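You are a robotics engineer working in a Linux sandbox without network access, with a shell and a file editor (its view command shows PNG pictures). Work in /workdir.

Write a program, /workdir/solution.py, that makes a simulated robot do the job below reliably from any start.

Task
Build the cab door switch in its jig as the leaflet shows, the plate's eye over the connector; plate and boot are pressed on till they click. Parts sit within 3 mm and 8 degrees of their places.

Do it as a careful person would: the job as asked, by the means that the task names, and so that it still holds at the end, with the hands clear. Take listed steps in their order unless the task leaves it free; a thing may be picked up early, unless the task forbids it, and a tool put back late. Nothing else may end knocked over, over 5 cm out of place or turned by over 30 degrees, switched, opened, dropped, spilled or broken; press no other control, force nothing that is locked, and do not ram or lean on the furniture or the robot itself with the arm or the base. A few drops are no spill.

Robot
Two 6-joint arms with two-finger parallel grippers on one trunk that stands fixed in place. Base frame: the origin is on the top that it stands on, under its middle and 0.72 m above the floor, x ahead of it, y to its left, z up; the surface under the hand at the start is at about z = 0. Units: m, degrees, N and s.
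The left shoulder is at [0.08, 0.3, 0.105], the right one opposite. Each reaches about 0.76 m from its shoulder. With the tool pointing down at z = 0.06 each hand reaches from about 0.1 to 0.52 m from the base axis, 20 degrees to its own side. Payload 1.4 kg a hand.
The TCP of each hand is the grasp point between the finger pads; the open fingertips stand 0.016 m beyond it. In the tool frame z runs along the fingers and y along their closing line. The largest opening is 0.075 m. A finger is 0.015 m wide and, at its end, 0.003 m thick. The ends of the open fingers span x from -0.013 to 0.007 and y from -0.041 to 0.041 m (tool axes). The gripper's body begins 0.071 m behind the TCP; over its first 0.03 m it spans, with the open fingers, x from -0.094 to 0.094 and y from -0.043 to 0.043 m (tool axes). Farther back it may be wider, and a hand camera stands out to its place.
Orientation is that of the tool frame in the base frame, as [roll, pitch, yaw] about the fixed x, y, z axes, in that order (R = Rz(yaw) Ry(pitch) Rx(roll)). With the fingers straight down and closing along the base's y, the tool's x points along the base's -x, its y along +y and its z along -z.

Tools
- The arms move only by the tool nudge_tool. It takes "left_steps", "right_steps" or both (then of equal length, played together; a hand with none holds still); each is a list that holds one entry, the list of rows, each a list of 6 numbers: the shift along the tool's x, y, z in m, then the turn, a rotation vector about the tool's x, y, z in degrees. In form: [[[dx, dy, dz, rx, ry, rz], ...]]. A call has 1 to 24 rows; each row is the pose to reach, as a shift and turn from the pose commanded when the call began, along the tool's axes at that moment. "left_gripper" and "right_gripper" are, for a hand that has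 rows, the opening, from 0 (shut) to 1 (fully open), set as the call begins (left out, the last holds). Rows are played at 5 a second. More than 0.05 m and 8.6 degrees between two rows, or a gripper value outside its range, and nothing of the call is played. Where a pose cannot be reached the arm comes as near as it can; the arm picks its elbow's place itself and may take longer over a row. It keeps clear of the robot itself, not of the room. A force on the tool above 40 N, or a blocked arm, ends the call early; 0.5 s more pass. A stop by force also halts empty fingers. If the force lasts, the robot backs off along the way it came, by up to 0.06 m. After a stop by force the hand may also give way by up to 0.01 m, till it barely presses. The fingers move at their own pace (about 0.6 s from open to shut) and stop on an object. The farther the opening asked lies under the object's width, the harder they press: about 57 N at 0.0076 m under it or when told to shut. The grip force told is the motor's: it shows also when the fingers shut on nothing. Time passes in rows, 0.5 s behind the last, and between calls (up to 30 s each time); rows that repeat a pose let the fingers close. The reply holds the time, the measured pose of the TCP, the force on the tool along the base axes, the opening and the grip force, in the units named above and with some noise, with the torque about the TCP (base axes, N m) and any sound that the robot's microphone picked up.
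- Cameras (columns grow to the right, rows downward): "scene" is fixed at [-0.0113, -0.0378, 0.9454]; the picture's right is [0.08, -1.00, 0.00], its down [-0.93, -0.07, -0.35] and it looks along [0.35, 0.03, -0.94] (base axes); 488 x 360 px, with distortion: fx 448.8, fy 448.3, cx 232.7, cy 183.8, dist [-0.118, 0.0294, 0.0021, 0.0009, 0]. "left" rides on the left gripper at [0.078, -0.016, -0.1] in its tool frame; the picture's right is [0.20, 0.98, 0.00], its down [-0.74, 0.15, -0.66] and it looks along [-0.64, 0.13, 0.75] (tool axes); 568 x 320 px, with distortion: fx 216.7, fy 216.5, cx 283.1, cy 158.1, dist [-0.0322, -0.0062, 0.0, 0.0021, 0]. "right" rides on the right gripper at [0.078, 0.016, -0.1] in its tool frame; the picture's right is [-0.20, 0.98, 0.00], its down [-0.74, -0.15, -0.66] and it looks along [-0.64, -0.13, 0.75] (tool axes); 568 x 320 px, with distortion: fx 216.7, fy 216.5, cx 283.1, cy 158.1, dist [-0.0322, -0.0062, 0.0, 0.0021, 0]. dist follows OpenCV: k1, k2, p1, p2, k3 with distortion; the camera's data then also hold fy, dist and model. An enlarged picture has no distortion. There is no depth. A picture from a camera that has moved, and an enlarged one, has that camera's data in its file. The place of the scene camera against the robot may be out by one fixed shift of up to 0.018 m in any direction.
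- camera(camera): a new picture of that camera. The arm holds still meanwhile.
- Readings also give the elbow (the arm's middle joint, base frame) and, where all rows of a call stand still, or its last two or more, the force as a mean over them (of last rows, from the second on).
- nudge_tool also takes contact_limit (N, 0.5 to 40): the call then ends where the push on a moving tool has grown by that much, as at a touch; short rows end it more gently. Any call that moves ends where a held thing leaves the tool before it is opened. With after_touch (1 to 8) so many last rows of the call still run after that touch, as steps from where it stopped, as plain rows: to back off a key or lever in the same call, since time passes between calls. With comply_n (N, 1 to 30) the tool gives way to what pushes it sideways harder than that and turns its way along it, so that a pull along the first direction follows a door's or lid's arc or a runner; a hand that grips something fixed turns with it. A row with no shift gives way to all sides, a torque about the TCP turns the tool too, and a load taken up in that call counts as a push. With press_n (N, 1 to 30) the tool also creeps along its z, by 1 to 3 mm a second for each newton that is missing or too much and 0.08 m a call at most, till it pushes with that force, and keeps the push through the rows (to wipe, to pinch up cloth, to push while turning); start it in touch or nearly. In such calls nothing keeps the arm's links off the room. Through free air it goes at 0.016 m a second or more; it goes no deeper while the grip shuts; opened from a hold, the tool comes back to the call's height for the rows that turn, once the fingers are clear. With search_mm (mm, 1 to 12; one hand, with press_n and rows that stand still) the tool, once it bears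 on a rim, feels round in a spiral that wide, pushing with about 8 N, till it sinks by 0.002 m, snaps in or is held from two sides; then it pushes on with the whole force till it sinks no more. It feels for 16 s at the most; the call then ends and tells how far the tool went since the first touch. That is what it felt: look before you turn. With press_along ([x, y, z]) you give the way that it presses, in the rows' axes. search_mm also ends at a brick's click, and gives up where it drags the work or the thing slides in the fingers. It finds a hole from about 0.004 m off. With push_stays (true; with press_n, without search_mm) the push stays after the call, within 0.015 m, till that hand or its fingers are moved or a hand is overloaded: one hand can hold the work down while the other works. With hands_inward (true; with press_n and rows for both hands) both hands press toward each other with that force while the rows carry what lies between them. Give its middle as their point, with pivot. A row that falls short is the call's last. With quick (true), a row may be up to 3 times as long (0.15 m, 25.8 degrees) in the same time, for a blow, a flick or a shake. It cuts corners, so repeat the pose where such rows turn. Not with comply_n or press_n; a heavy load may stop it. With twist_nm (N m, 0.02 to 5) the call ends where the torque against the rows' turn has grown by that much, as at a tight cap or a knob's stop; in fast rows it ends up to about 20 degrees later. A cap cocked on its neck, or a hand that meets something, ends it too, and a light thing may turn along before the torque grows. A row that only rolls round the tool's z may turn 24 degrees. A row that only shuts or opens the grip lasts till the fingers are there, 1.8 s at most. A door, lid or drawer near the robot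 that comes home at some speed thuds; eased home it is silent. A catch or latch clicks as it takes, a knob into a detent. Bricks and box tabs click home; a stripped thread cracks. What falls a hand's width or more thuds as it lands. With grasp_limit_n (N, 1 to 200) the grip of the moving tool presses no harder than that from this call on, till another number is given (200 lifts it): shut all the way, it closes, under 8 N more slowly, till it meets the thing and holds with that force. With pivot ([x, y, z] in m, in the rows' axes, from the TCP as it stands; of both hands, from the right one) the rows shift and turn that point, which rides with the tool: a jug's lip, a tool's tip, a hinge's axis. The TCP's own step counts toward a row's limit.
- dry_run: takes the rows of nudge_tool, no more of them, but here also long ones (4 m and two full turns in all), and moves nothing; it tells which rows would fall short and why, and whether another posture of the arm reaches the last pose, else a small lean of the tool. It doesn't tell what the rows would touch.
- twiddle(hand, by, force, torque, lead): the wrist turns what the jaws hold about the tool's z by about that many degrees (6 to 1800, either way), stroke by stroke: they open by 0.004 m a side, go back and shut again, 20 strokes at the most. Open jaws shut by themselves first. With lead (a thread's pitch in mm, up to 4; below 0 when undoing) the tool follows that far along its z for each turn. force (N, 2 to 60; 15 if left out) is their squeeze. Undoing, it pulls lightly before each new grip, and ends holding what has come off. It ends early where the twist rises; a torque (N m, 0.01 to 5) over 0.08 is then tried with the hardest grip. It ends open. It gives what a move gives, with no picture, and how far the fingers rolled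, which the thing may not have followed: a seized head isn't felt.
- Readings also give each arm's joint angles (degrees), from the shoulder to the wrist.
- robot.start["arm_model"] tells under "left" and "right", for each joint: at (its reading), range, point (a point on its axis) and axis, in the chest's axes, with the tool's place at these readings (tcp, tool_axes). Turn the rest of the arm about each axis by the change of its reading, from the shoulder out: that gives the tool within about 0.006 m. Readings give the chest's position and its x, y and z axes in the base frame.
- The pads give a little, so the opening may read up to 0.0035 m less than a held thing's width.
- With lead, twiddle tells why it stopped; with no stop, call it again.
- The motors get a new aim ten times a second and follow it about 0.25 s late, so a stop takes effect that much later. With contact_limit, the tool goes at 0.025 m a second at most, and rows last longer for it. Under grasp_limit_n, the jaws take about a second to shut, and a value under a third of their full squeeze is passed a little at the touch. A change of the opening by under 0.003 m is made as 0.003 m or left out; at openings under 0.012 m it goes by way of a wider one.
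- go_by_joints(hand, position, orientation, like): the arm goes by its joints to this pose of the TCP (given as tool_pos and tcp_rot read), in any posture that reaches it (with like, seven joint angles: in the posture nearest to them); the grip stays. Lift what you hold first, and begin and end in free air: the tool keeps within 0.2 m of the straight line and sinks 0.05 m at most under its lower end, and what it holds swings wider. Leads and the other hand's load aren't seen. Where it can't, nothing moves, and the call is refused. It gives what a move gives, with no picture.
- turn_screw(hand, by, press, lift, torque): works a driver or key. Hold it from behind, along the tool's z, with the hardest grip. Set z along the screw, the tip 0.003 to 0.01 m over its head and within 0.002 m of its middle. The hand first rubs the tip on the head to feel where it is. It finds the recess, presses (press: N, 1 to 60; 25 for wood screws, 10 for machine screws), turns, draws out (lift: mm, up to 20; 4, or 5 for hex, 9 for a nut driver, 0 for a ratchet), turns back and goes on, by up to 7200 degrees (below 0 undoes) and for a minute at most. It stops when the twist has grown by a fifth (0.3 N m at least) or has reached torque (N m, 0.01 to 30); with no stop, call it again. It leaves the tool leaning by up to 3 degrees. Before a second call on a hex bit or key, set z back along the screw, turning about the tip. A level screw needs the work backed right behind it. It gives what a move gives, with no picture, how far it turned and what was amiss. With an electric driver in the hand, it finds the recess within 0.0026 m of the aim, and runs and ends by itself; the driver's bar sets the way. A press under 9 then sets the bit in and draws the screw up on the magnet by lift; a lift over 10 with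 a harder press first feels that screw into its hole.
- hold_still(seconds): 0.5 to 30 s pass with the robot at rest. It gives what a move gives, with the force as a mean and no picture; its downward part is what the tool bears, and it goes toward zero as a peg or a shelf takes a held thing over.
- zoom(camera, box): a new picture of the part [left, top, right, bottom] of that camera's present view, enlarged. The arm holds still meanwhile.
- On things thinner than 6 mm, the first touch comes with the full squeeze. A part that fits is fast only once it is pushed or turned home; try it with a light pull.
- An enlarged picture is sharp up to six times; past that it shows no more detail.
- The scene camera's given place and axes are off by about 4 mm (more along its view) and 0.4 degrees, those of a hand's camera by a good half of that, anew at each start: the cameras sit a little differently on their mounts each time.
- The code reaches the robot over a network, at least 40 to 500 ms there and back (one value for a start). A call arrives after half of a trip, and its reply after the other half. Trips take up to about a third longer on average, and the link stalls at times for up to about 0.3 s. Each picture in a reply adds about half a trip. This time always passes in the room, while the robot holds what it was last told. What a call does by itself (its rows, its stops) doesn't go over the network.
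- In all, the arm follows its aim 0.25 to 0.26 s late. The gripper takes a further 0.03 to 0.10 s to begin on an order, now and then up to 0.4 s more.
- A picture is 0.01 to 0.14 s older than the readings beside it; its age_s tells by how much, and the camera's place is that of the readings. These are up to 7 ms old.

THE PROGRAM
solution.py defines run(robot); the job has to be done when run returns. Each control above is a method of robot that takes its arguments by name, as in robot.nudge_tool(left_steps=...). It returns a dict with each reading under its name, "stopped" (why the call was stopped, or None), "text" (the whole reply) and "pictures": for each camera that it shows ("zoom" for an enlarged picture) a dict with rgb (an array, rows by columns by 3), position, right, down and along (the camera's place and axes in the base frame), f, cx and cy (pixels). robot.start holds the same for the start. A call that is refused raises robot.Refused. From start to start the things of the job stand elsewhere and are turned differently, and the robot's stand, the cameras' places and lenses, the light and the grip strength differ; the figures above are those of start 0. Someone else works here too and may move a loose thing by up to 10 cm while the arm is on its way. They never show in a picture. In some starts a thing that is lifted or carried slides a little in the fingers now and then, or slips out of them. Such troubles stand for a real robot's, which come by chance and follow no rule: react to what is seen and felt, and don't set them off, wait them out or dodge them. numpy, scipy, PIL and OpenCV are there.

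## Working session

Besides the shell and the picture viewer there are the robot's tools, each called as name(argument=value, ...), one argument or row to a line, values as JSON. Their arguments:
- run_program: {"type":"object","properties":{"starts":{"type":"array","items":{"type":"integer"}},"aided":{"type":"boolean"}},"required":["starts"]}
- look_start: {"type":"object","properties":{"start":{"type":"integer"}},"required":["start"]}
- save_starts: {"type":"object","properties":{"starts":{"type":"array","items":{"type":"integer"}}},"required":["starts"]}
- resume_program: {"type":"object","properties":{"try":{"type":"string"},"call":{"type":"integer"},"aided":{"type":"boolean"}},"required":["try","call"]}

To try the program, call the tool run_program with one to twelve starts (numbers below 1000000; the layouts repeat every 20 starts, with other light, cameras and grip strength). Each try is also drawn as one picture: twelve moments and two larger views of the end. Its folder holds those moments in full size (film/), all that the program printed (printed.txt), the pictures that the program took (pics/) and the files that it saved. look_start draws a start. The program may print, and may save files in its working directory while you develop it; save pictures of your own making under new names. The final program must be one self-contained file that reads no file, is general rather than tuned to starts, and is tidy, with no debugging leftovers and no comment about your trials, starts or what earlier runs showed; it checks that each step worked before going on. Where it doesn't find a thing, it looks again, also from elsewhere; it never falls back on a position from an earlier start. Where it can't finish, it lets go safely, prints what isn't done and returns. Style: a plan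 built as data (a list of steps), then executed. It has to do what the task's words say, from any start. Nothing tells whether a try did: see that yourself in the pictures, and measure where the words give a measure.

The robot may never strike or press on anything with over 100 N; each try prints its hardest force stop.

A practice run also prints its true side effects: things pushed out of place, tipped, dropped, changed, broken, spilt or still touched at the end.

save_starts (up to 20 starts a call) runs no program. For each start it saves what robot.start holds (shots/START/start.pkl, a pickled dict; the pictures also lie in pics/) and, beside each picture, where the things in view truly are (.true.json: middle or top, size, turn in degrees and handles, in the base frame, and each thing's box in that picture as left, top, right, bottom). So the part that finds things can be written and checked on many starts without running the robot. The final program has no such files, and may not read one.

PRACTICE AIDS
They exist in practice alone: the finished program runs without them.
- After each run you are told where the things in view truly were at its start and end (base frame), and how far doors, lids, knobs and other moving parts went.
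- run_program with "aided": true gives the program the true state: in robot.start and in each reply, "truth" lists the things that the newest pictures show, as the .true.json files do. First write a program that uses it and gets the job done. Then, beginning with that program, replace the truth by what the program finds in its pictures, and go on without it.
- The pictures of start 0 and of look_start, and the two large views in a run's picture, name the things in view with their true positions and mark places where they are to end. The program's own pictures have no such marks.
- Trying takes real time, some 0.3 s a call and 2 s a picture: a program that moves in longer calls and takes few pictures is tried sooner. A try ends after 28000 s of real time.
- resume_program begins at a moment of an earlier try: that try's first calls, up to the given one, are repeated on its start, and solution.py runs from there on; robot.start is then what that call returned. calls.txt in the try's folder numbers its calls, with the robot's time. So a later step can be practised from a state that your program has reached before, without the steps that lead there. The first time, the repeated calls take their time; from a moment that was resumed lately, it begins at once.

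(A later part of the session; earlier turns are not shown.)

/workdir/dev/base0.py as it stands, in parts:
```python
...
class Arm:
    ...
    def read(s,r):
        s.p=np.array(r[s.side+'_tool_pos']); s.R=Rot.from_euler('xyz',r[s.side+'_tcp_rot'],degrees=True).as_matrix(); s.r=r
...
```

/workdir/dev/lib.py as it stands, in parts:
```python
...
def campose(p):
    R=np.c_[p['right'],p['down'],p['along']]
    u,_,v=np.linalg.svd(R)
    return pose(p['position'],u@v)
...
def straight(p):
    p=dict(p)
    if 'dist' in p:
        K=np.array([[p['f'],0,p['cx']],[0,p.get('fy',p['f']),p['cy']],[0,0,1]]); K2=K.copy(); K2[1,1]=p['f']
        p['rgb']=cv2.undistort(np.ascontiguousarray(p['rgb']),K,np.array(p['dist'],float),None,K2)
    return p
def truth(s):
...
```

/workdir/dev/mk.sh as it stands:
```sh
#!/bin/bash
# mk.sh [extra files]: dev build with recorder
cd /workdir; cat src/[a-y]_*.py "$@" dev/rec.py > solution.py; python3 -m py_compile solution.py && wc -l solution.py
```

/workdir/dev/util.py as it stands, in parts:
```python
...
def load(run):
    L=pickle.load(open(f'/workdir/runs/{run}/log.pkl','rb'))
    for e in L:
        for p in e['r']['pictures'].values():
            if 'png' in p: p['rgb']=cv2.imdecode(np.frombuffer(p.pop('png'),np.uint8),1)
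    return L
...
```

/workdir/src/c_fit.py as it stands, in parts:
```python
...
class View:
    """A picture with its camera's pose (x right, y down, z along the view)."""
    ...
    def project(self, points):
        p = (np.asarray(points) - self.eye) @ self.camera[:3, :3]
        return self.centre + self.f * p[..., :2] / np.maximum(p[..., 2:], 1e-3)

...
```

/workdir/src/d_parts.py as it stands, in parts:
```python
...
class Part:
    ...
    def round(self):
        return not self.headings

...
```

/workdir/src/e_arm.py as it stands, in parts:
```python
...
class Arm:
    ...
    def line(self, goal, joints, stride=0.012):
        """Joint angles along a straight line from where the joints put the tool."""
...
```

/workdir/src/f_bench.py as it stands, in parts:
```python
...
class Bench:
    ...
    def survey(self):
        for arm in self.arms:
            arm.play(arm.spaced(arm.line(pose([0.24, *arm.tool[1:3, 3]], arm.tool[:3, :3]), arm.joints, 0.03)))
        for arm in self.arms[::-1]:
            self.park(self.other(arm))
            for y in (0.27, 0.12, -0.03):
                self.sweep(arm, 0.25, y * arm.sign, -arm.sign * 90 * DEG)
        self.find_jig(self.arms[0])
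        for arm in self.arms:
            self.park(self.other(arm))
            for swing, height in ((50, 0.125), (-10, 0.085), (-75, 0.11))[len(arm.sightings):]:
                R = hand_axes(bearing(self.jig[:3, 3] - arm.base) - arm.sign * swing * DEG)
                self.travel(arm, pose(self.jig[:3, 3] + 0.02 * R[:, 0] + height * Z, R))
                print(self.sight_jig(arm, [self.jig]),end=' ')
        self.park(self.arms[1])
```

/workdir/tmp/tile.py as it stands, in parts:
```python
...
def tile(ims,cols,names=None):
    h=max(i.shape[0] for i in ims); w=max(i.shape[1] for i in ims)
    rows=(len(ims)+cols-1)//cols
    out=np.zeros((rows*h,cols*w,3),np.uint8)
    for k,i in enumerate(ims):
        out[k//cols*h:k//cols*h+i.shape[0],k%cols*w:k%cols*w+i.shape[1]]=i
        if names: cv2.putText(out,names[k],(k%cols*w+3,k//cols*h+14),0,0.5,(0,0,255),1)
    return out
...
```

View /workdir/tmp/a.png

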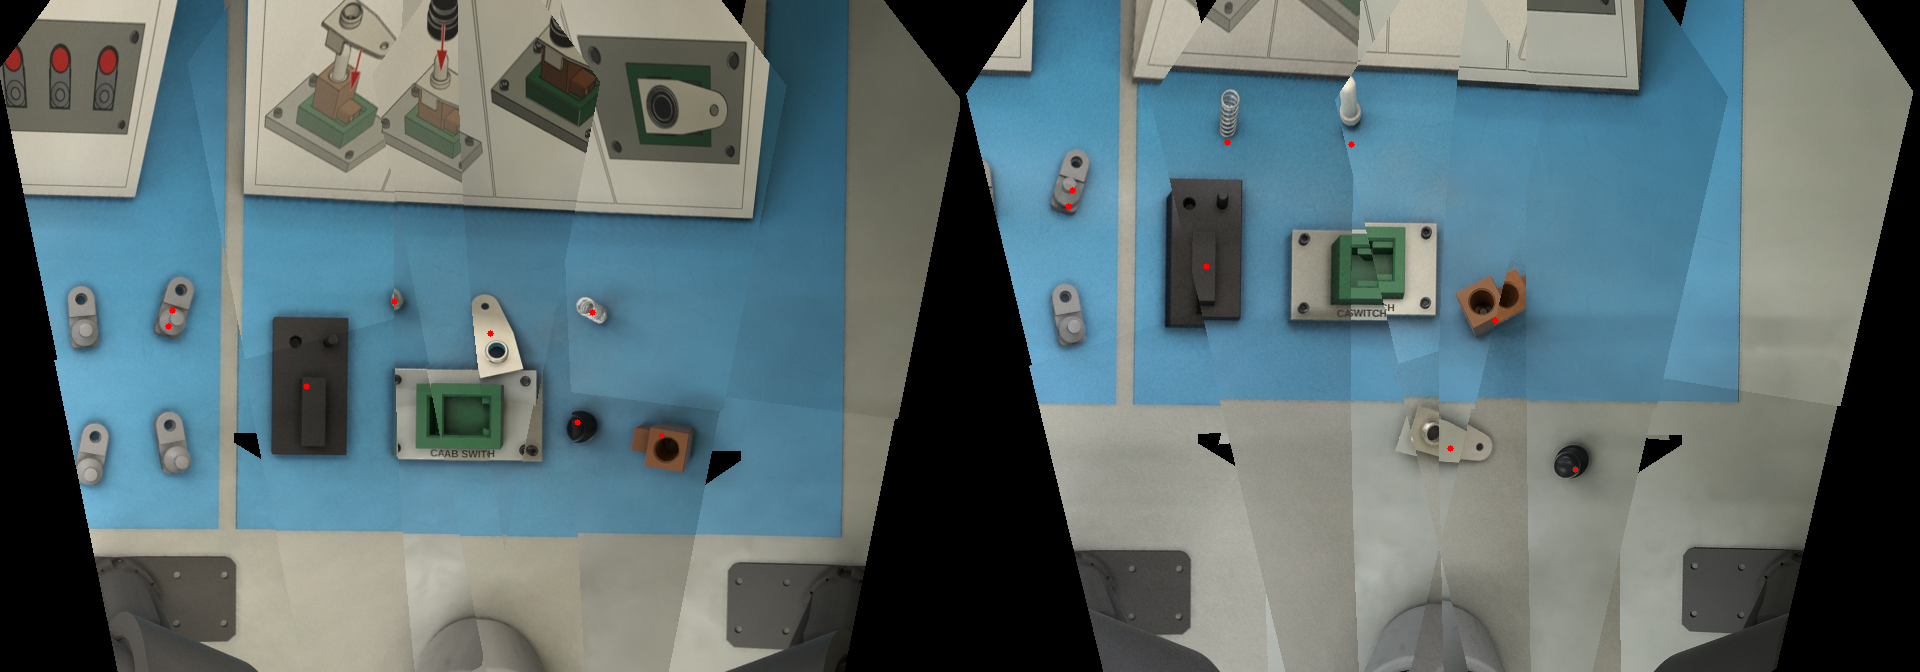

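View /workdir/tmp/b.png

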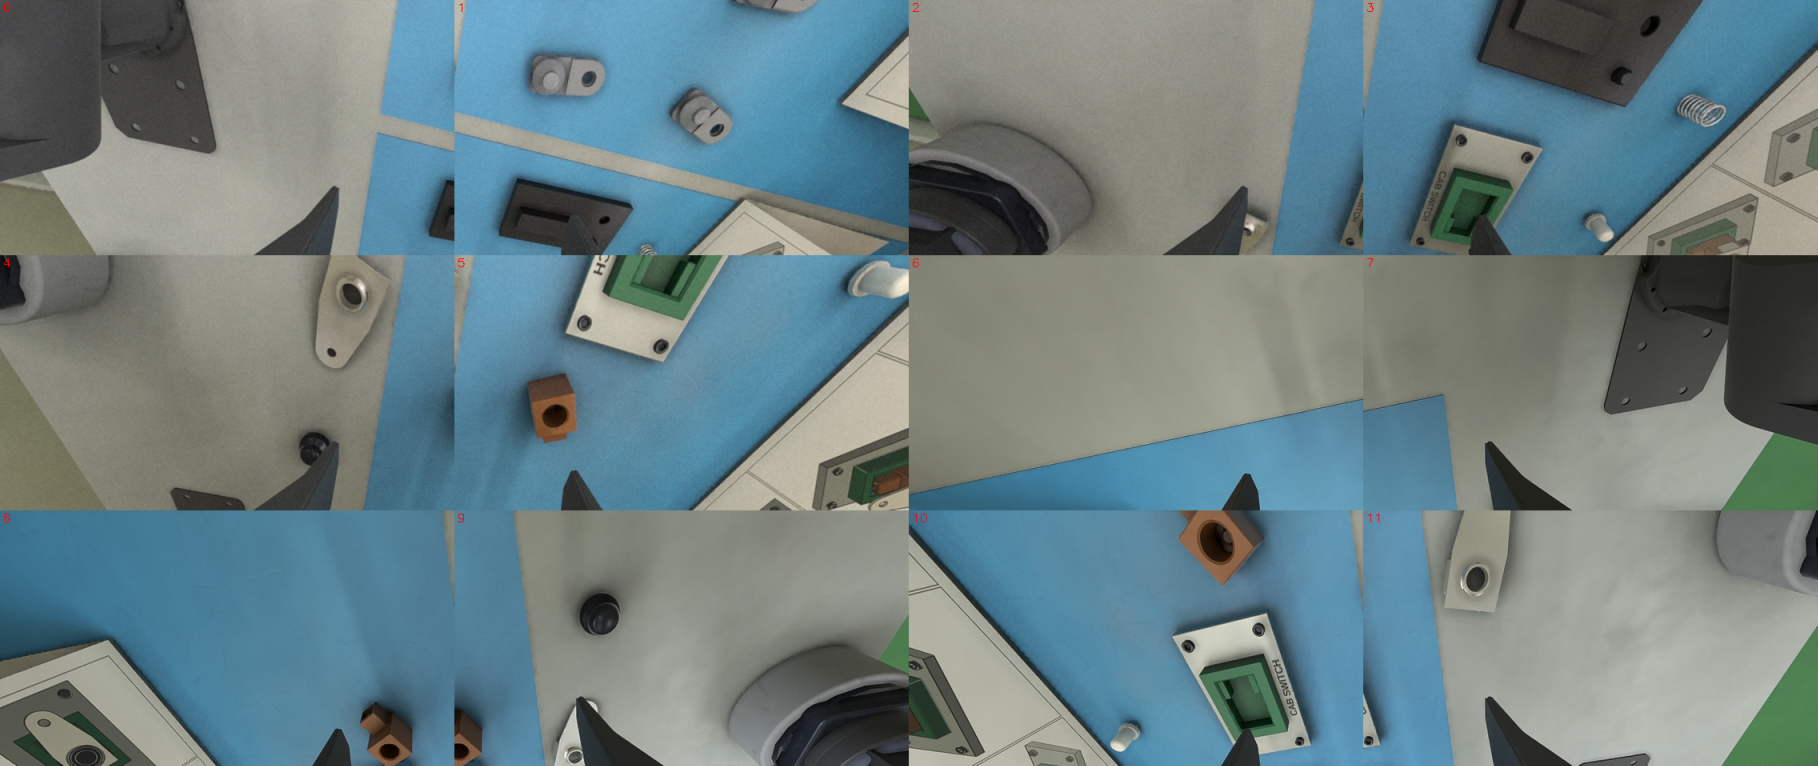

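```bash
cd /workdir && cat > tmp/v.py <<'E'
exec(open('/workdir/dev/fake.py').read())
ims=[]
for s in (0,1,3,6,7,8,9,13,14,17):
    st=pickle.load(open(f'shots/{s}/start.pkl','rb')); p=straight(st['pictures']['scene']); v=View(p,campose(p))
    sc=350; xs=np.arange(0.8,-0.3,-1/sc); ys=np.arange(0.3,-0.8,-1/sc); P=np.stack(np.broadcast_arrays(xs[:,None],ys[None],0.0),-1)
    im=cv2.remap(v.rgb,v.project(P).astype(np.float32),None,cv2.INTER_LINEAR)[:,:,::-1].copy()
    for y in (-0.4,-0.5,-0.6): cv2.line(im,(int((0.3-y)*sc),0),(int((0.3-y)*sc),400),(0,0,255),1)
    for x in (0,0.5): cv2.line(im,(0,int((0.8-x)*sc)),(400,int((0.8-x)*sc)),(0,0,255),1)
    ims.append(im)
cv2.imwrite('tmp/a.png',tile(ims,5,[str(s) for s in (0,1,3,6,7,8,9,13,14,17)]))
for s in range(20):
    D=truth(s); print(s,{k[:9]:(np.round(v['centre'],2)[:2].tolist(),v['yaw']) for k,v in D.items() if 'kit' in k or 'leaf' in k})
print(D['small kit board'],D.get('leaflet'))
E
python3 tmp/v.py
```

```text
0 {'small kit': ([0.34, 0.2], -90.0)}
1 {'small kit': ([0.34, 0.23], -75.0)}
2 {'small kit': ([0.29, 0.14], -90.0)}
3 {'leaflet': ([0.59, 0.4], -90.0)}
4 {'small kit': ([0.34, 0.1], -90.0)}
5 {'leaflet': ([0.54, 0.4], -90.0)}
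6 {'small kit': ([0.34, 0.2], -90.0)}
7 {'small kit': ([0.17, 0.18], -81.0), 'leaflet': ([0.5, -0.05], -89.0)}
8 {'leaflet': ([0.54, 0.45], -90.0), 'small kit': ([0.29, 0.1], -90.0)}
9 {'leaflet': ([0.49, 0.11], -92.0), 'small kit': ([0.24, 0.2], -90.0)}
10 {'small kit': ([0.34, 0.2], -90.0)}
11 {'small kit': ([0.29, 0.14], -90.0)}
12 {'leaflet': ([0.49, 0.5], -90.0), 'small kit': ([0.24, 0.14], -90.0)}
13 {'small kit': ([0.2, 0.18], -96.0)}
14 {'small kit': ([0.24, 0.14], -90.0), 'leaflet': ([0.41, -0.1], -90.0)}
15 {'small kit': ([0.34, 0.14], -90.0)}
16 {'small kit': ([0.34, 0.12], -96.0)}
17 {'small kit': ([0.34, 0.2], -90.0)}
18 {'small kit': ([0.29, 0.2], -90.0)}
19 {}Traceback (most recent call last):
  File "/workdir/tmp/v.py", line 13, in <module>
    print(D['small kit board'],D.get('leaflet'))
          ~^^^^^^^^^^^^^^^^^^^
KeyError: 'small kit board'
```

View /workdir/tmp/a.png

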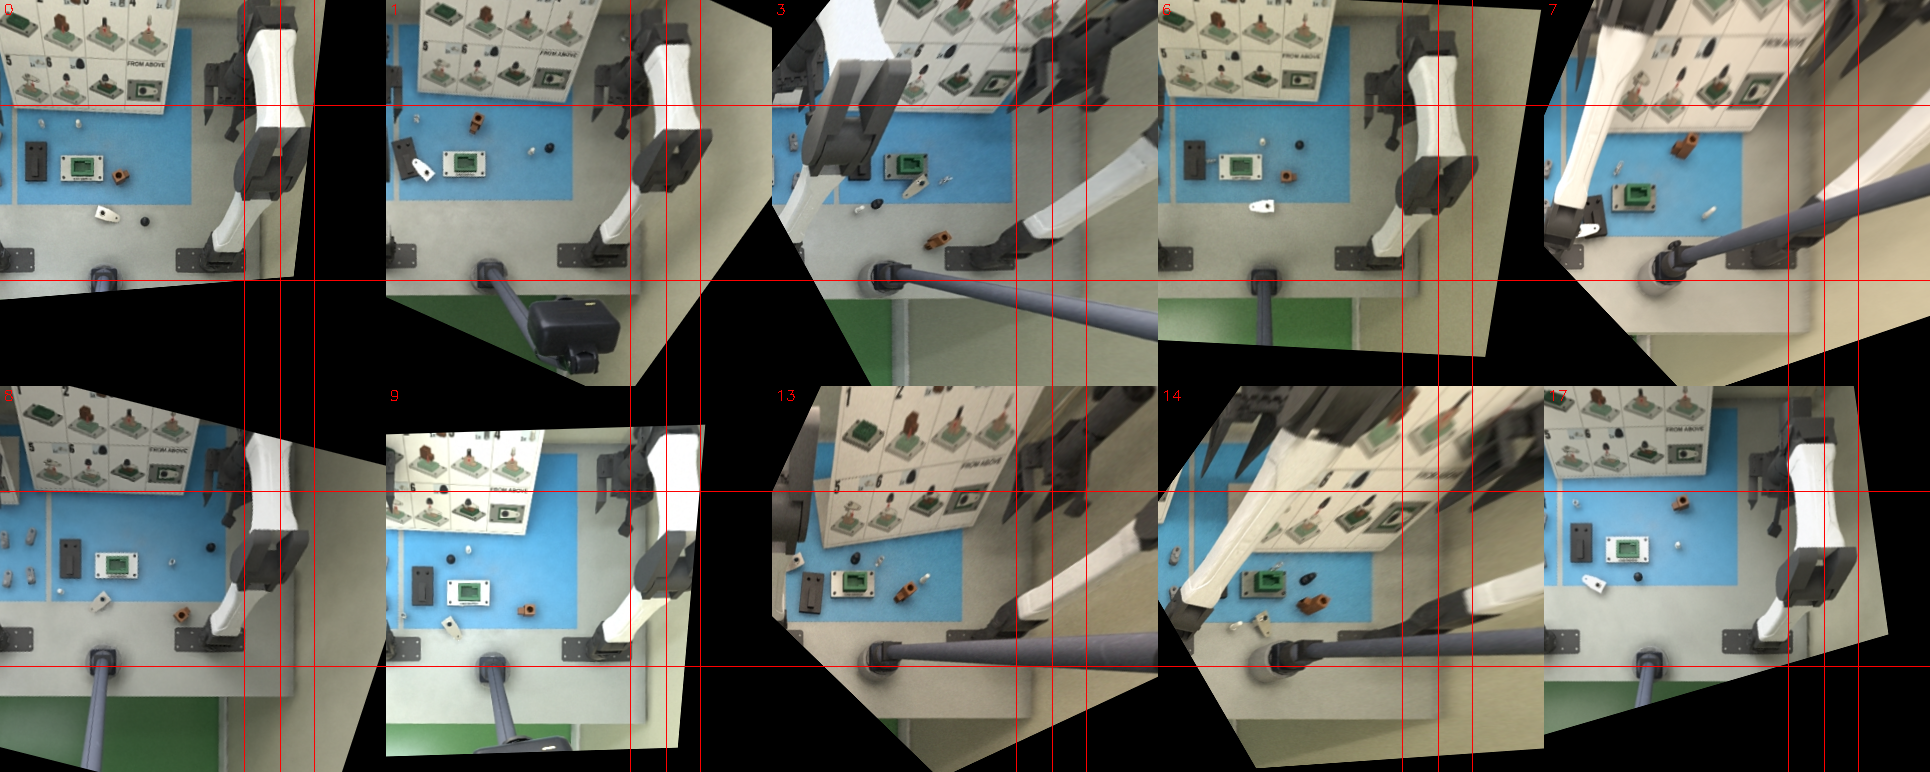

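```bash
cd /workdir && sed -i 's/for y in (0.27, 0.12, -0.03):/for y in (0.28, 0.17, 0.06):/' src/f_bench.py && cat dev/t1.py && dev/mk.sh dev/t1.py
```

```text
def run(robot):
    b=Bench(robot); b.survey()
    print('jig',b.jig[:3,3].round(4),bearing(b.jig[:3,0])/DEG,[(a.offsets/DEG).round(1) for a in b.arms])
1126 solution.py
```

run_program(
  starts=[101,102,103,104,105,106,107,108,109,110],
  aided=true,
)

```text
start 101: the program ran to its end; ended at 75 s after 41 calls; force stops 0; side effects: none; picture: runs/014_start101/film.png
truly, at the start (base frame, m): brown switch housing middle [0.428, 0.032, 0.018], turned 155.0 degrees; coil spring middle [0.444, 0.199, 0.013], turned 51.0 degrees; white plunger middle [0.351, -0.123, 0.015], turned 57.0 degrees; steel switch plate middle [0.304, 0.185, 0.009], turned 45.0 degrees; black rubber boot middle [0.364, -0.178, 0.011], turned 117.0 degrees; boot tip middle [0.388, 0.31, 0.018], slid to 0.0 (shut 0.0, open 0.004); grey switch cover middle [0.401, 0.306, 0.008], turned -16.0 degrees; boot tip middle [0.378, 0.38, 0.018], slid to 0.0 (shut 0.0, open 0.004); grey switch cover middle [0.392, 0.381, 0.008], turned 6.0 degrees; small kit board middle [0.335, 0.228, 0.011], turned -75.0 degrees; grey switch cover middle [0.291, 0.308, 0.008], turned 11.0 degrees; grey switch cover middle [0.282, 0.373, 0.008], turned -10.0 degrees; red thumb screw middle [0.418, 0.49, 0.024], turned -90.0 degrees; red thumb screw middle [0.418, 0.53, 0.024], turned -90.0 degrees; screw holder middle [0.418, 0.55, 0.008], turned -90.0 degrees; red thumb screw middle [0.418, 0.57, 0.024], turned -90.0 degrees
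truly, at the end (base frame, m): brown switch housing middle [0.428, 0.032, 0.018], turned 155.0 degrees; coil spring middle [0.444, 0.199, 0.013], turned 51.0 degrees; white plunger middle [0.351, -0.123, 0.015], turned 57.0 degrees; steel switch plate middle [0.304, 0.185, 0.009], turned 45.0 degrees; black rubber boot middle [0.364, -0.178, 0.011], turned 117.0 degrees; grey switch cover middle [0.291, 0.308, 0.008], turned 11.0 degrees; grey switch cover middle [0.282, 0.373, 0.008], turned -10.0 degrees; small kit board middle [0.335, 0.228, 0.011], turned -75.0 degrees; boot tip middle [0.388, 0.31, 0.018], slid to 0.0 (shut 0.0, open 0.004); boot tip middle [0.378, 0.38, 0.018], slid to 0.0 (shut 0.0, open 0.004); grey switch cover middle [0.401, 0.306, 0.008], turned -16.0 degrees; grey switch cover middle [0.392, 0.381, 0.008], turned 6.0 degrees; red thumb screw middle [0.418, 0.49, 0.024], turned -90.0 degrees; red thumb screw middle [0.418, 0.53, 0.024], turned -90.0 degrees; screw holder middle [0.418, 0.55, 0.008], turned -90.0 degrees; red thumb screw middle [0.418, 0.57, 0.024], turned -90.0 degrees
truly, parts that move: boot tip slides from 0 (shut) to 4 (open) mm: 0 at the start, 0 to 0 on the way, 0 at the end
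True True False True True jig [ 0.3214  0.0695 -0.    ] -89.58800676567738 [array([ 1. , -0.2,  0.2, -1.4,  1.8,  3.2]), array([-1.7,  0.2, -0.1,  1.3,  0.1, -1.3])]
calls 42 pics 24 cpu 2 True

start 102: the program ran to its end; ended at 74 s after 41 calls; force stops 0; side effects: none; picture: runs/014_start102/film.png
truly, at the start (base frame, m): brown switch housing middle [0.19, 0.21, 0.018], turned -129.0 degrees; coil spring middle [0.292, -0.096, 0.013], turned 55.0 degrees; white plunger middle [0.242, -0.111, 0.015], turned 25.0 degrees; steel switch plate middle [0.338, 0.216, 0.006], turned -37.0 degrees; black rubber boot middle [0.178, -0.207, 0.011], turned 109.0 degrees; boot tip middle [0.377, 0.268, 0.018], slid to 0.0 (shut 0.0, open 0.004); grey switch cover middle [0.39, 0.266, 0.008], turned -7.0 degrees; boot tip middle [0.328, 0.33, 0.018], slid to 0.0 (shut 0.0, open 0.004); grey switch cover middle [0.342, 0.331, 0.008], turned 6.0 degrees; grey switch cover middle [0.282, 0.251, 0.008], turned 20.0 degrees; red thumb screw middle [0.368, 0.44, 0.024], turned -90.0 degrees; grey switch cover middle [0.232, 0.323, 0.008], turned -10.0 degrees; red thumb screw middle [0.368, 0.48, 0.024], turned -90.0 degrees; small kit board middle [0.288, 0.145, 0.011], turned -90.0 degrees; screw holder middle [0.368, 0.5, 0.008], turned -90.0 degrees; red thumb screw middle [0.368, 0.52, 0.024], turned -90.0 degrees
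truly, at the end (base frame, m): brown switch housing middle [0.19, 0.21, 0.018], turned -129.0 degrees; coil spring middle [0.292, -0.096, 0.013], turned 55.0 degrees; white plunger middle [0.242, -0.111, 0.015], turned 25.0 degrees; steel switch plate middle [0.338, 0.216, 0.006], turned -37.0 degrees; black rubber boot middle [0.178, -0.207, 0.011], turned 109.0 degrees; grey switch cover middle [0.232, 0.323, 0.008], turned -10.0 degrees; boot tip middle [0.328, 0.33, 0.018], slid to 0.0 (shut 0.0, open 0.004); grey switch cover middle [0.282, 0.251, 0.008], turned 20.0 degrees; grey switch cover middle [0.342, 0.331, 0.008], turned 6.0 degrees; boot tip middle [0.377, 0.268, 0.018], slid to 0.0 (shut 0.0, open 0.004); grey switch cover middle [0.39, 0.266, 0.008], turned -7.0 degrees; red thumb screw middle [0.368, 0.44, 0.024], turned -90.0 degrees; small kit board middle [0.288, 0.145, 0.011], turned -90.0 degrees; red thumb screw middle [0.368, 0.48, 0.024], turned -90.0 degrees; screw holder middle [0.368, 0.5, 0.008], turned -90.0 degrees; red thumb screw middle [0.368, 0.52, 0.024], turned -90.0 degrees
truly, parts that move: boot tip slides from 0 (shut) to 4 (open) mm: 0 at the start, 0 to 0 on the way, 0 at the end
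True True True True True jig [ 0.2666  0.0177 -0.    ] -90.67568598903735 [array([-0.3, -0. ,  0.3,  1. , -0.5,  2.2]), array([ 0.2, -0.8,  0.8,  0.2,  1. ,  1.6])]
calls 42 pics 24 cpu 2 True

start 103: the program ran to its end; ended at 77 s after 42 calls; force stops 0; side effects: none; picture: runs/014_start103/film.png
truly, at the start (base frame, m): brown switch housing middle [0.104, -0.161, 0.018], turned 130.0 degrees; coil spring middle [0.278, -0.192, 0.013], turned 153.0 degrees; white plunger middle [0.194, 0.053, 0.015], turned 66.0 degrees; steel switch plate middle [0.256, -0.105, 0.009], turned 131.0 degrees; black rubber boot middle [0.214, -0.003, 0.011], turned -14.0 degrees; red thumb screw middle [0.418, 0.34, 0.024], turned -90.0 degrees; red thumb screw middle [0.418, 0.38, 0.024], turned -90.0 degrees; boot tip middle [0.378, 0.23, 0.018], slid to 0.0 (shut 0.0, open 0.004); grey switch cover middle [0.392, 0.231, 0.008], turned 6.0 degrees; red thumb screw middle [0.418, 0.42, 0.024], turned -90.0 degrees; screw holder middle [0.418, 0.4, 0.008], turned -90.0 degrees; boot tip middle [0.388, 0.16, 0.018], slid to 0.0 (shut 0.0, open 0.004); grey switch cover middle [0.401, 0.156, 0.008], turned -16.0 degrees; grey switch cover middle [0.291, 0.158, 0.008], turned 11.0 degrees; leaflet middle [0.587, 0.4, 0.133], turned -90.0 degrees; leaflet middle [0.571, -0.126, 0.133], turned -91.0 degrees
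truly, at the end (base frame, m): brown switch housing middle [0.104, -0.161, 0.018], turned 130.0 degrees; coil spring middle [0.278, -0.192, 0.013], turned 153.0 degrees; steel switch plate middle [0.256, -0.105, 0.009], turned 131.0 degrees; black rubber boot middle [0.214, -0.003, 0.011], turned -14.0 degrees; boot tip middle [0.378, 0.23, 0.018], slid to 0.0 (shut 0.0, open 0.004); red thumb screw middle [0.418, 0.34, 0.024], turned -90.0 degrees; grey switch cover middle [0.392, 0.231, 0.008], turned 6.0 degrees; red thumb screw middle [0.418, 0.38, 0.024], turned -90.0 degrees; red thumb screw middle [0.418, 0.42, 0.024], turned -90.0 degrees; screw holder middle [0.418, 0.4, 0.008], turned -90.0 degrees; boot tip middle [0.388, 0.16, 0.018], slid to 0.0 (shut 0.0, open 0.004); grey switch cover middle [0.401, 0.156, 0.008], turned -16.0 degrees; small kit board middle [0.338, 0.045, 0.011], turned -90.0 degrees; switch plunger middle [0.321, 0.605, 0.038], slid to 0.0 (shut 0.0, open 0.008); blue door switch middle [0.321, 0.591, 0.018], turned -90.0 degrees; switch carrier middle [0.343, 0.6, 0.008], turned -90.0 degrees
truly, parts that move: boot tip slides from 0 (shut) to 4 (open) mm: 0 at the start, 0 to 0 on the way, 0 at the end; switch plunger slides from 0 (shut) to 8 (open) mm: 0 at the start, 0 to 0 on the way, 0 at the end
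True True False False False jig [ 0.3217 -0.0834 -0.    ] -90.20630728599417 [array([ 0. ,  0.1, -0.6, -0.2, -0.1, -0.4]), array([0., 0., 0., 0., 0., 0.])]
calls 43 pics 24 cpu 2 True

start 104: the program ran to its end; ended at 77 s after 41 calls; force stops 0; side effects: none; picture: runs/014_start104/film.png
truly, at the start (base frame, m): brown switch housing middle [0.113, -0.131, 0.018], turned 14.0 degrees; coil spring middle [0.304, -0.171, 0.013], turned 99.0 degrees; white plunger middle [0.366, -0.25, 0.015], turned 76.0 degrees; steel switch plate middle [0.191, -0.08, 0.006], turned 119.0 degrees; black rubber boot middle [0.265, -0.116, 0.011], turned -80.0 degrees; boot tip middle [0.378, 0.28, 0.018], slid to 0.0 (shut 0.0, open 0.004); grey switch cover middle [0.392, 0.281, 0.008], turned 6.0 degrees; red thumb screw middle [0.418, 0.39, 0.024], turned -90.0 degrees; boot tip middle [0.388, 0.21, 0.018], slid to 0.0 (shut 0.0, open 0.004); grey switch cover middle [0.401, 0.206, 0.008], turned -16.0 degrees; red thumb screw middle [0.418, 0.43, 0.024], turned -90.0 degrees; grey switch cover middle [0.282, 0.273, 0.008], turned -10.0 degrees; grey switch cover middle [0.291, 0.208, 0.008], turned 11.0 degrees; screw holder middle [0.418, 0.45, 0.008], turned -90.0 degrees; red thumb screw middle [0.418, 0.47, 0.024], turned -90.0 degrees; small kit board middle [0.338, 0.095, 0.011], turned -90.0 degrees
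truly, at the end (base frame, m): brown switch housing middle [0.113, -0.131, 0.018], turned 14.0 degrees; coil spring middle [0.304, -0.171, 0.013], turned 99.0 degrees; white plunger middle [0.366, -0.25, 0.015], turned 76.0 degrees; steel switch plate middle [0.191, -0.08, 0.006], turned 119.0 degrees; black rubber boot middle [0.265, -0.116, 0.011], turned -80.0 degrees; grey switch cover middle [0.282, 0.273, 0.008], turned -10.0 degrees; grey switch cover middle [0.291, 0.208, 0.008], turned 11.0 degrees; boot tip middle [0.378, 0.28, 0.018], slid to 0.0 (shut 0.0, open 0.004); grey switch cover middle [0.392, 0.281, 0.008], turned 6.0 degrees; boot tip middle [0.388, 0.21, 0.018], slid to 0.0 (shut 0.0, open 0.004); red thumb screw middle [0.418, 0.39, 0.024], turned -90.0 degrees; grey switch cover middle [0.401, 0.206, 0.008], turned -16.0 degrees; red thumb screw middle [0.418, 0.43, 0.024], turned -90.0 degrees; screw holder middle [0.418, 0.45, 0.008], turned -90.0 degrees; red thumb screw middle [0.418, 0.47, 0.024], turned -90.0 degrees; small kit board middle [0.338, 0.095, 0.011], turned -90.0 degrees
truly, parts that move: boot tip slides from 0 (shut) to 4 (open) mm: 0 at the start, 0 to 0 on the way, 0 at the end
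True True True True True jig [ 0.3249 -0.0366  0.    ] -90.07184771636923 [array([ 0.3, -0.6,  0.4, -1.4,  2. , -0.3]), array([-0.5,  0.6, -0.6, -0. , -0.1,  2.1])]
calls 42 pics 24 cpu 2 True

start 105: the program ran to its end; ended at 77 s after 41 calls; force stops 0; side effects: none; picture: runs/014_start105/film.png
truly, at the start (base frame, m): brown switch housing middle [0.368, -0.103, 0.018], turned -93.0 degrees; coil spring middle [0.2, -0.153, 0.013], turned 41.0 degrees; white plunger middle [0.242, -0.219, 0.015], turned 52.0 degrees; steel switch plate middle [0.285, -0.03, 0.013], turned -1.0 degrees; black rubber boot middle [0.125, -0.127, 0.011], turned 109.0 degrees; red thumb screw middle [0.368, 0.34, 0.024], turned -90.0 degrees; red thumb screw middle [0.368, 0.38, 0.024], turned -90.0 degrees; boot tip middle [0.328, 0.23, 0.018], slid to 0.0 (shut 0.0, open 0.004); grey switch cover middle [0.342, 0.231, 0.008], turned 6.0 degrees; red thumb screw middle [0.368, 0.42, 0.024], turned -90.0 degrees; screw holder middle [0.368, 0.4, 0.008], turned -90.0 degrees; leaflet middle [0.537, 0.4, 0.133], turned -90.0 degrees; boot tip middle [0.338, 0.16, 0.018], slid to 0.0 (shut 0.0, open 0.004); grey switch cover middle [0.351, 0.156, 0.008], turned -16.0 degrees; grey switch cover middle [0.241, 0.158, 0.008], turned 11.0 degrees; leaflet middle [0.549, -0.074, 0.133], turned -85.0 degrees
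truly, at the end (base frame, m): brown switch housing middle [0.368, -0.103, 0.018], turned -93.0 degrees; coil spring middle [0.2, -0.153, 0.013], turned 41.0 degrees; white plunger middle [0.242, -0.219, 0.015], turned 52.0 degrees; steel switch plate middle [0.285, -0.03, 0.013], turned -1.0 degrees; black rubber boot middle [0.125, -0.127, 0.011], turned 109.0 degrees; grey switch cover middle [0.232, 0.223, 0.008], turned -10.0 degrees; red thumb screw middle [0.368, 0.34, 0.024], turned -90.0 degrees; boot tip middle [0.328, 0.23, 0.018], slid to 0.0 (shut 0.0, open 0.004); red thumb screw middle [0.368, 0.38, 0.024], turned -90.0 degrees; grey switch cover middle [0.342, 0.231, 0.008], turned 6.0 degrees; red thumb screw middle [0.368, 0.42, 0.024], turned -90.0 degrees; screw holder middle [0.368, 0.4, 0.008], turned -90.0 degrees; boot tip middle [0.338, 0.16, 0.018], slid to 0.0 (shut 0.0, open 0.004); grey switch cover middle [0.351, 0.156, 0.008], turned -16.0 degrees; small kit board middle [0.288, 0.045, 0.011], turned -90.0 degrees; leaflet middle [0.537, 0.4, 0.133], turned -90.0 degrees
truly, parts that move: boot tip slides from 0 (shut) to 4 (open) mm: 0 at the start, 0 to 0 on the way, 0 at the end
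True True False False False jig [ 0.2878 -0.0843  0.    ] -91.15289115115792 [array([ 0.1, -0.4, -0.4, -3.7,  1.3,  2.6]), array([0., 0., 0., 0., 0., 0.])]
calls 42 pics 24 cpu 2 True

start 106: the program ran to its end; ended at 93 s after 41 calls; force stops 0; side effects: none; picture: runs/014_start106/film.png
truly, at the start (base frame, m): brown switch housing middle [0.288, -0.07, 0.018], turned -89.0 degrees; coil spring middle [0.336, 0.148, 0.007], turned -177.0 degrees; white plunger middle [0.387, 0.003, 0.015], turned -106.0 degrees; steel switch plate middle [0.207, 0.006, 0.006], turned 92.0 degrees; black rubber boot middle [0.381, -0.101, 0.011], turned -21.0 degrees; boot tip middle [0.388, 0.31, 0.018], slid to 0.0 (shut 0.0, open 0.004); grey switch cover middle [0.401, 0.306, 0.008], turned -16.0 degrees; boot tip middle [0.378, 0.38, 0.018], slid to 0.0 (shut 0.0, open 0.004); grey switch cover middle [0.392, 0.381, 0.008], turned 6.0 degrees; grey switch cover middle [0.291, 0.308, 0.008], turned 11.0 degrees; small kit board middle [0.338, 0.195, 0.011], turned -90.0 degrees; grey switch cover middle [0.282, 0.373, 0.008], turned -10.0 degrees; red thumb screw middle [0.418, 0.49, 0.024], turned -90.0 degrees; red thumb screw middle [0.418, 0.53, 0.024], turned -90.0 degrees; screw holder middle [0.418, 0.55, 0.008], turned -90.0 degrees; red thumb screw middle [0.418, 0.57, 0.024], turned -90.0 degrees
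truly, at the end (base frame, m): brown switch housing middle [0.288, -0.07, 0.018], turned -89.0 degrees; coil spring middle [0.336, 0.148, 0.007], turned -177.0 degrees; white plunger middle [0.387, 0.003, 0.015], turned -106.0 degrees; steel switch plate middle [0.207, 0.006, 0.006], turned 92.0 degrees; black rubber boot middle [0.381, -0.101, 0.011], turned -21.0 degrees; grey switch cover middle [0.291, 0.308, 0.008], turned 11.0 degrees; grey switch cover middle [0.282, 0.373, 0.008], turned -10.0 degrees; boot tip middle [0.388, 0.31, 0.018], slid to 0.0 (shut 0.0, open 0.004); small kit board middle [0.338, 0.195, 0.011], turned -90.0 degrees; boot tip middle [0.378, 0.38, 0.018], slid to 0.0 (shut 0.0, open 0.004); grey switch cover middle [0.401, 0.306, 0.008], turned -16.0 degrees; grey switch cover middle [0.392, 0.381, 0.008], turned 6.0 degrees; red thumb screw middle [0.418, 0.49, 0.024], turned -90.0 degrees; red thumb screw middle [0.418, 0.53, 0.024], turned -90.0 degrees; screw holder middle [0.418, 0.55, 0.008], turned -90.0 degrees; red thumb screw middle [0.418, 0.57, 0.024], turned -90.0 degrees
truly, parts that move: boot tip slides from 0 (shut) to 4 (open) mm: 0 at the start, 0 to 0 on the way, 0 at the end
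True True True True True jig [ 0.3165  0.0633 -0.    ] -90.5734250441118 [array([-0.4, -0.1,  1. ,  1.1,  1.1,  1.4]), array([ 0.4,  1.5, -1.6,  2.2,  2.4, -1.5])]
calls 42 pics 24 cpu 2 True

start 107: the program ran to its end; ended at 75 s after 41 calls; force stops 0; side effects: none; picture: runs/014_start107/film.png
truly, at the start (base frame, m): brown switch housing middle [0.351, -0.065, 0.018], turned 75.0 degrees; coil spring middle [0.295, 0.11, 0.013], turned -103.0 degrees; white plunger middle [0.17, -0.136, 0.015], turned 75.0 degrees; steel switch plate middle [0.122, 0.203, 0.015], turned -90.0 degrees; black rubber boot middle [0.084, -0.048, 0.011], turned -33.0 degrees; grey switch cover middle [0.301, 0.306, 0.008], turned -16.0 degrees; boot tip middle [0.288, 0.31, 0.018], slid to 0.0 (shut 0.0, open 0.004); boot tip middle [0.278, 0.38, 0.018], slid to 0.0 (shut 0.0, open 0.004); grey switch cover middle [0.292, 0.381, 0.008], turned 6.0 degrees; grey switch cover middle [0.191, 0.308, 0.008], turned 11.0 degrees; boot tip middle [0.178, 0.305, 0.018], slid to 0.0 (shut 0.0, open 0.004); small kit board middle [0.168, 0.176, 0.011], turned -81.0 degrees; leaflet middle [0.502, -0.053, 0.133], turned -89.0 degrees; grey switch cover middle [0.182, 0.373, 0.008], turned -10.0 degrees; boot tip middle [0.168, 0.375, 0.018], slid to 0.0 (shut 0.0, open 0.004); red thumb screw middle [0.318, 0.49, 0.024], turned -90.0 degrees
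truly, at the end (base frame, m): brown switch housing middle [0.351, -0.065, 0.018], turned 75.0 degrees; coil spring middle [0.295, 0.11, 0.013], turned -103.0 degrees; white plunger middle [0.17, -0.136, 0.015], turned 75.0 degrees; steel switch plate middle [0.122, 0.203, 0.015], turned -90.0 degrees; black rubber boot middle [0.084, -0.048, 0.011], turned -33.0 degrees; boot tip middle [0.288, 0.31, 0.018], slid to 0.0 (shut 0.0, open 0.004); grey switch cover middle [0.191, 0.308, 0.008], turned 11.0 degrees; grey switch cover middle [0.301, 0.306, 0.008], turned -16.0 degrees; boot tip middle [0.278, 0.38, 0.018], slid to 0.0 (shut 0.0, open 0.004); boot tip middle [0.168, 0.375, 0.018], slid to 0.0 (shut 0.0, open 0.004); grey switch cover middle [0.182, 0.373, 0.008], turned -10.0 degrees; grey switch cover middle [0.292, 0.381, 0.008], turned 6.0 degrees; small kit board middle [0.168, 0.176, 0.011], turned -81.0 degrees; red thumb screw middle [0.318, 0.49, 0.024], turned -90.0 degrees; red thumb screw middle [0.318, 0.53, 0.024], turned -90.0 degrees; screw holder middle [0.318, 0.55, 0.008], turned -90.0 degrees
truly, parts that move: boot tip slides from 0 (shut) to 4 (open) mm: 0 at the start, 0 to 0 on the way, 0 at the end
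True True False False False jig [ 0.189   0.0616 -0.    ] 89.26950870633027 [array([ 0.2, -1.4,  2.3,  4.3, -0.9,  1.4]), array([0., 0., 0., 0., 0., 0.])]
calls 42 pics 24 cpu 2 True

start 108: the program ran to its end; ended at 74 s after 41 calls; force stops 0; side effects: none; picture: runs/014_start108/film.png
truly, at the start (base frame, m): brown switch housing middle [0.132, -0.221, 0.018], turned -50.0 degrees; coil spring middle [0.277, -0.191, 0.013], turned -92.0 degrees; white plunger middle [0.194, 0.122, 0.015], turned -78.0 degrees; steel switch plate middle [0.162, 0.016, 0.006], turned 130.0 degrees; black rubber boot middle [0.32, -0.301, 0.011], turned -77.0 degrees; boot tip middle [0.328, 0.28, 0.018], slid to 0.0 (shut 0.0, open 0.004); grey switch cover middle [0.342, 0.281, 0.008], turned 6.0 degrees; red thumb screw middle [0.368, 0.39, 0.024], turned -90.0 degrees; boot tip middle [0.338, 0.21, 0.018], slid to 0.0 (shut 0.0, open 0.004); grey switch cover middle [0.351, 0.206, 0.008], turned -16.0 degrees; red thumb screw middle [0.368, 0.43, 0.024], turned -90.0 degrees; screw holder middle [0.368, 0.45, 0.008], turned -90.0 degrees; red thumb screw middle [0.368, 0.47, 0.024], turned -90.0 degrees; grey switch cover middle [0.232, 0.273, 0.008], turned -10.0 degrees; leaflet middle [0.537, 0.45, 0.133], turned -90.0 degrees; grey switch cover middle [0.241, 0.208, 0.008], turned 11.0 degrees
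truly, at the end (base frame, m): brown switch housing middle [0.132, -0.221, 0.018], turned -50.0 degrees; coil spring middle [0.277, -0.191, 0.013], turned -92.0 degrees; white plunger middle [0.194, 0.122, 0.015], turned -78.0 degrees; steel switch plate middle [0.162, 0.016, 0.006], turned 130.0 degrees; black rubber boot middle [0.32, -0.301, 0.011], turned -77.0 degrees; grey switch cover middle [0.232, 0.273, 0.008], turned -10.0 degrees; boot tip middle [0.328, 0.28, 0.018], slid to 0.0 (shut 0.0, open 0.004); grey switch cover middle [0.342, 0.281, 0.008], turned 6.0 degrees; grey switch cover middle [0.241, 0.208, 0.008], turned 11.0 degrees; red thumb screw middle [0.368, 0.39, 0.024], turned -90.0 degrees; boot tip middle [0.338, 0.21, 0.018], slid to 0.0 (shut 0.0, open 0.004); grey switch cover middle [0.351, 0.206, 0.008], turned -16.0 degrees; red thumb screw middle [0.368, 0.43, 0.024], turned -90.0 degrees; screw holder middle [0.368, 0.45, 0.008], turned -90.0 degrees; red thumb screw middle [0.368, 0.47, 0.024], turned -90.0 degrees; small kit board middle [0.288, 0.095, 0.011], turned -90.0 degrees
truly, parts that move: boot tip slides from 0 (shut) to 4 (open) mm: 0 at the start, 0 to 0 on the way, 0 at the end
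True True False False False jig [ 0.2621 -0.0259 -0.    ] -88.94813614887735 [array([ 0. ,  0.9, -0.5,  2. , -1.3,  4.1]), array([0., 0., 0., 0., 0., 0.])]
calls 42 pics 24 cpu 2 True

start 109: the program ran to its end; ended at 76 s after 41 calls; force stops 0; side effects: none; picture: runs/014_start109/film.png
truly, at the start (base frame, m): brown switch housing middle [0.167, -0.096, 0.018], turned 90.0 degrees; coil spring middle [0.152, 0.247, 0.013], turned -148.0 degrees; white plunger middle [0.338, 0.066, 0.015], turned 93.0 degrees; steel switch plate middle [0.115, 0.108, 0.006], turned -144.0 degrees; black rubber boot middle [0.314, 0.115, 0.011], turned -169.0 degrees; boot tip middle [0.288, 0.31, 0.018], slid to 0.0 (shut 0.0, open 0.004); grey switch cover middle [0.301, 0.306, 0.008], turned -16.0 degrees; boot tip middle [0.278, 0.38, 0.018], slid to 0.0 (shut 0.0, open 0.004); grey switch cover middle [0.292, 0.381, 0.008], turned 6.0 degrees; leaflet middle [0.488, 0.111, 0.133], turned -92.0 degrees; small kit board middle [0.238, 0.195, 0.011], turned -90.0 degrees; red thumb screw middle [0.318, 0.49, 0.024], turned -90.0 degrees; grey switch cover middle [0.191, 0.308, 0.008], turned 11.0 degrees; grey switch cover middle [0.182, 0.373, 0.008], turned -10.0 degrees; red thumb screw middle [0.318, 0.53, 0.024], turned -90.0 degrees; leaflet middle [0.493, 0.549, 0.133], turned -88.0 degrees
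truly, at the end (base frame, m): brown switch housing middle [0.167, -0.096, 0.018], turned 90.0 degrees; coil spring middle [0.152, 0.247, 0.013], turned -148.0 degrees; white plunger middle [0.338, 0.066, 0.015], turned 93.0 degrees; steel switch plate middle [0.115, 0.108, 0.006], turned -144.0 degrees; black rubber boot middle [0.314, 0.115, 0.011], turned -169.0 degrees; boot tip middle [0.288, 0.31, 0.018], slid to 0.0 (shut 0.0, open 0.004); grey switch cover middle [0.191, 0.308, 0.008], turned 11.0 degrees; grey switch cover middle [0.301, 0.306, 0.008], turned -16.0 degrees; boot tip middle [0.278, 0.38, 0.018], slid to 0.0 (shut 0.0, open 0.004); grey switch cover middle [0.292, 0.381, 0.008], turned 6.0 degrees; grey switch cover middle [0.182, 0.373, 0.008], turned -10.0 degrees; small kit board middle [0.238, 0.195, 0.011], turned -90.0 degrees; red thumb screw middle [0.318, 0.49, 0.024], turned -90.0 degrees; red thumb screw middle [0.318, 0.53, 0.024], turned -90.0 degrees; screw holder middle [0.318, 0.55, 0.008], turned -90.0 degrees; red thumb screw middle [0.318, 0.57, 0.024], turned -90.0 degrees
truly, parts that move: boot tip slides from 0 (shut) to 4 (open) mm: 0 at the start, 0 to 0 on the way, 0 at the end
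True True False False False jig [0.2464 0.0638 0.    ] -91.32907390539376 [array([ 0. ,  0.4, -0.4, -5.2,  1.4,  0.6]), array([0., 0., 0., 0., 0., 0.])]
calls 42 pics 24 cpu 2 True

start 110: the program ran to its end; ended at 89 s after 41 calls; force stops 0; side effects: none; picture: runs/014_start110/film.png
truly, at the start (base frame, m): brown switch housing middle [0.167, -0.043, 0.018], turned -173.0 degrees; coil spring middle [0.427, 0.238, 0.013], turned -102.0 degrees; white plunger middle [0.406, 0.0, 0.015], turned -20.0 degrees; steel switch plate middle [0.337, -0.063, 0.006], turned -79.0 degrees; black rubber boot middle [0.398, -0.048, 0.011], turned -64.0 degrees; boot tip middle [0.388, 0.31, 0.018], slid to 0.0 (shut 0.0, open 0.004); grey switch cover middle [0.401, 0.306, 0.008], turned -16.0 degrees; boot tip middle [0.378, 0.38, 0.018], slid to 0.0 (shut 0.0, open 0.004); grey switch cover middle [0.392, 0.381, 0.008], turned 6.0 degrees; grey switch cover middle [0.291, 0.308, 0.008], turned 11.0 degrees; small kit board middle [0.338, 0.195, 0.011], turned -90.0 degrees; grey switch cover middle [0.282, 0.373, 0.008], turned -10.0 degrees; red thumb screw middle [0.418, 0.49, 0.024], turned -90.0 degrees; red thumb screw middle [0.418, 0.53, 0.024], turned -90.0 degrees; screw holder middle [0.418, 0.55, 0.008], turned -90.0 degrees; red thumb screw middle [0.418, 0.57, 0.024], turned -90.0 degrees
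truly, at the end (base frame, m): brown switch housing middle [0.167, -0.043, 0.018], turned -173.0 degrees; coil spring middle [0.427, 0.238, 0.013], turned -102.0 degrees; white plunger middle [0.406, 0.0, 0.015], turned -20.0 degrees; steel switch plate middle [0.337, -0.063, 0.006], turned -79.0 degrees; black rubber boot middle [0.398, -0.048, 0.011], turned -64.0 degrees; grey switch cover middle [0.291, 0.308, 0.008], turned 11.0 degrees; grey switch cover middle [0.282, 0.373, 0.008], turned -10.0 degrees; boot tip middle [0.388, 0.31, 0.018], slid to 0.0 (shut 0.0, open 0.004); boot tip middle [0.378, 0.38, 0.018], slid to 0.0 (shut 0.0, open 0.004); small kit board middle [0.338, 0.195, 0.011], turned -90.0 degrees; grey switch cover middle [0.401, 0.306, 0.008], turned -16.0 degrees; grey switch cover middle [0.392, 0.381, 0.008], turned 6.0 degrees; red thumb screw middle [0.418, 0.49, 0.024], turned -90.0 degrees; red thumb screw middle [0.418, 0.53, 0.024], turned -90.0 degrees; screw holder middle [0.418, 0.55, 0.008], turned -90.0 degrees; red thumb screw middle [0.418, 0.57, 0.024], turned -90.0 degrees
truly, parts that move: boot tip slides from 0 (shut) to 4 (open) mm: 0 at the start, 0 to 0 on the way, 0 at the end
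True True False False True jig [0.312  0.0674 0.    ] -91.01511371212145 [array([-0.1, -0.2,  1.1,  0.8, -0.7, -0. ]), array([-0.5, -1.1,  1. ,  0.9, -0.3,  1. ])]
calls 42 pics 24 cpu 2 True
```

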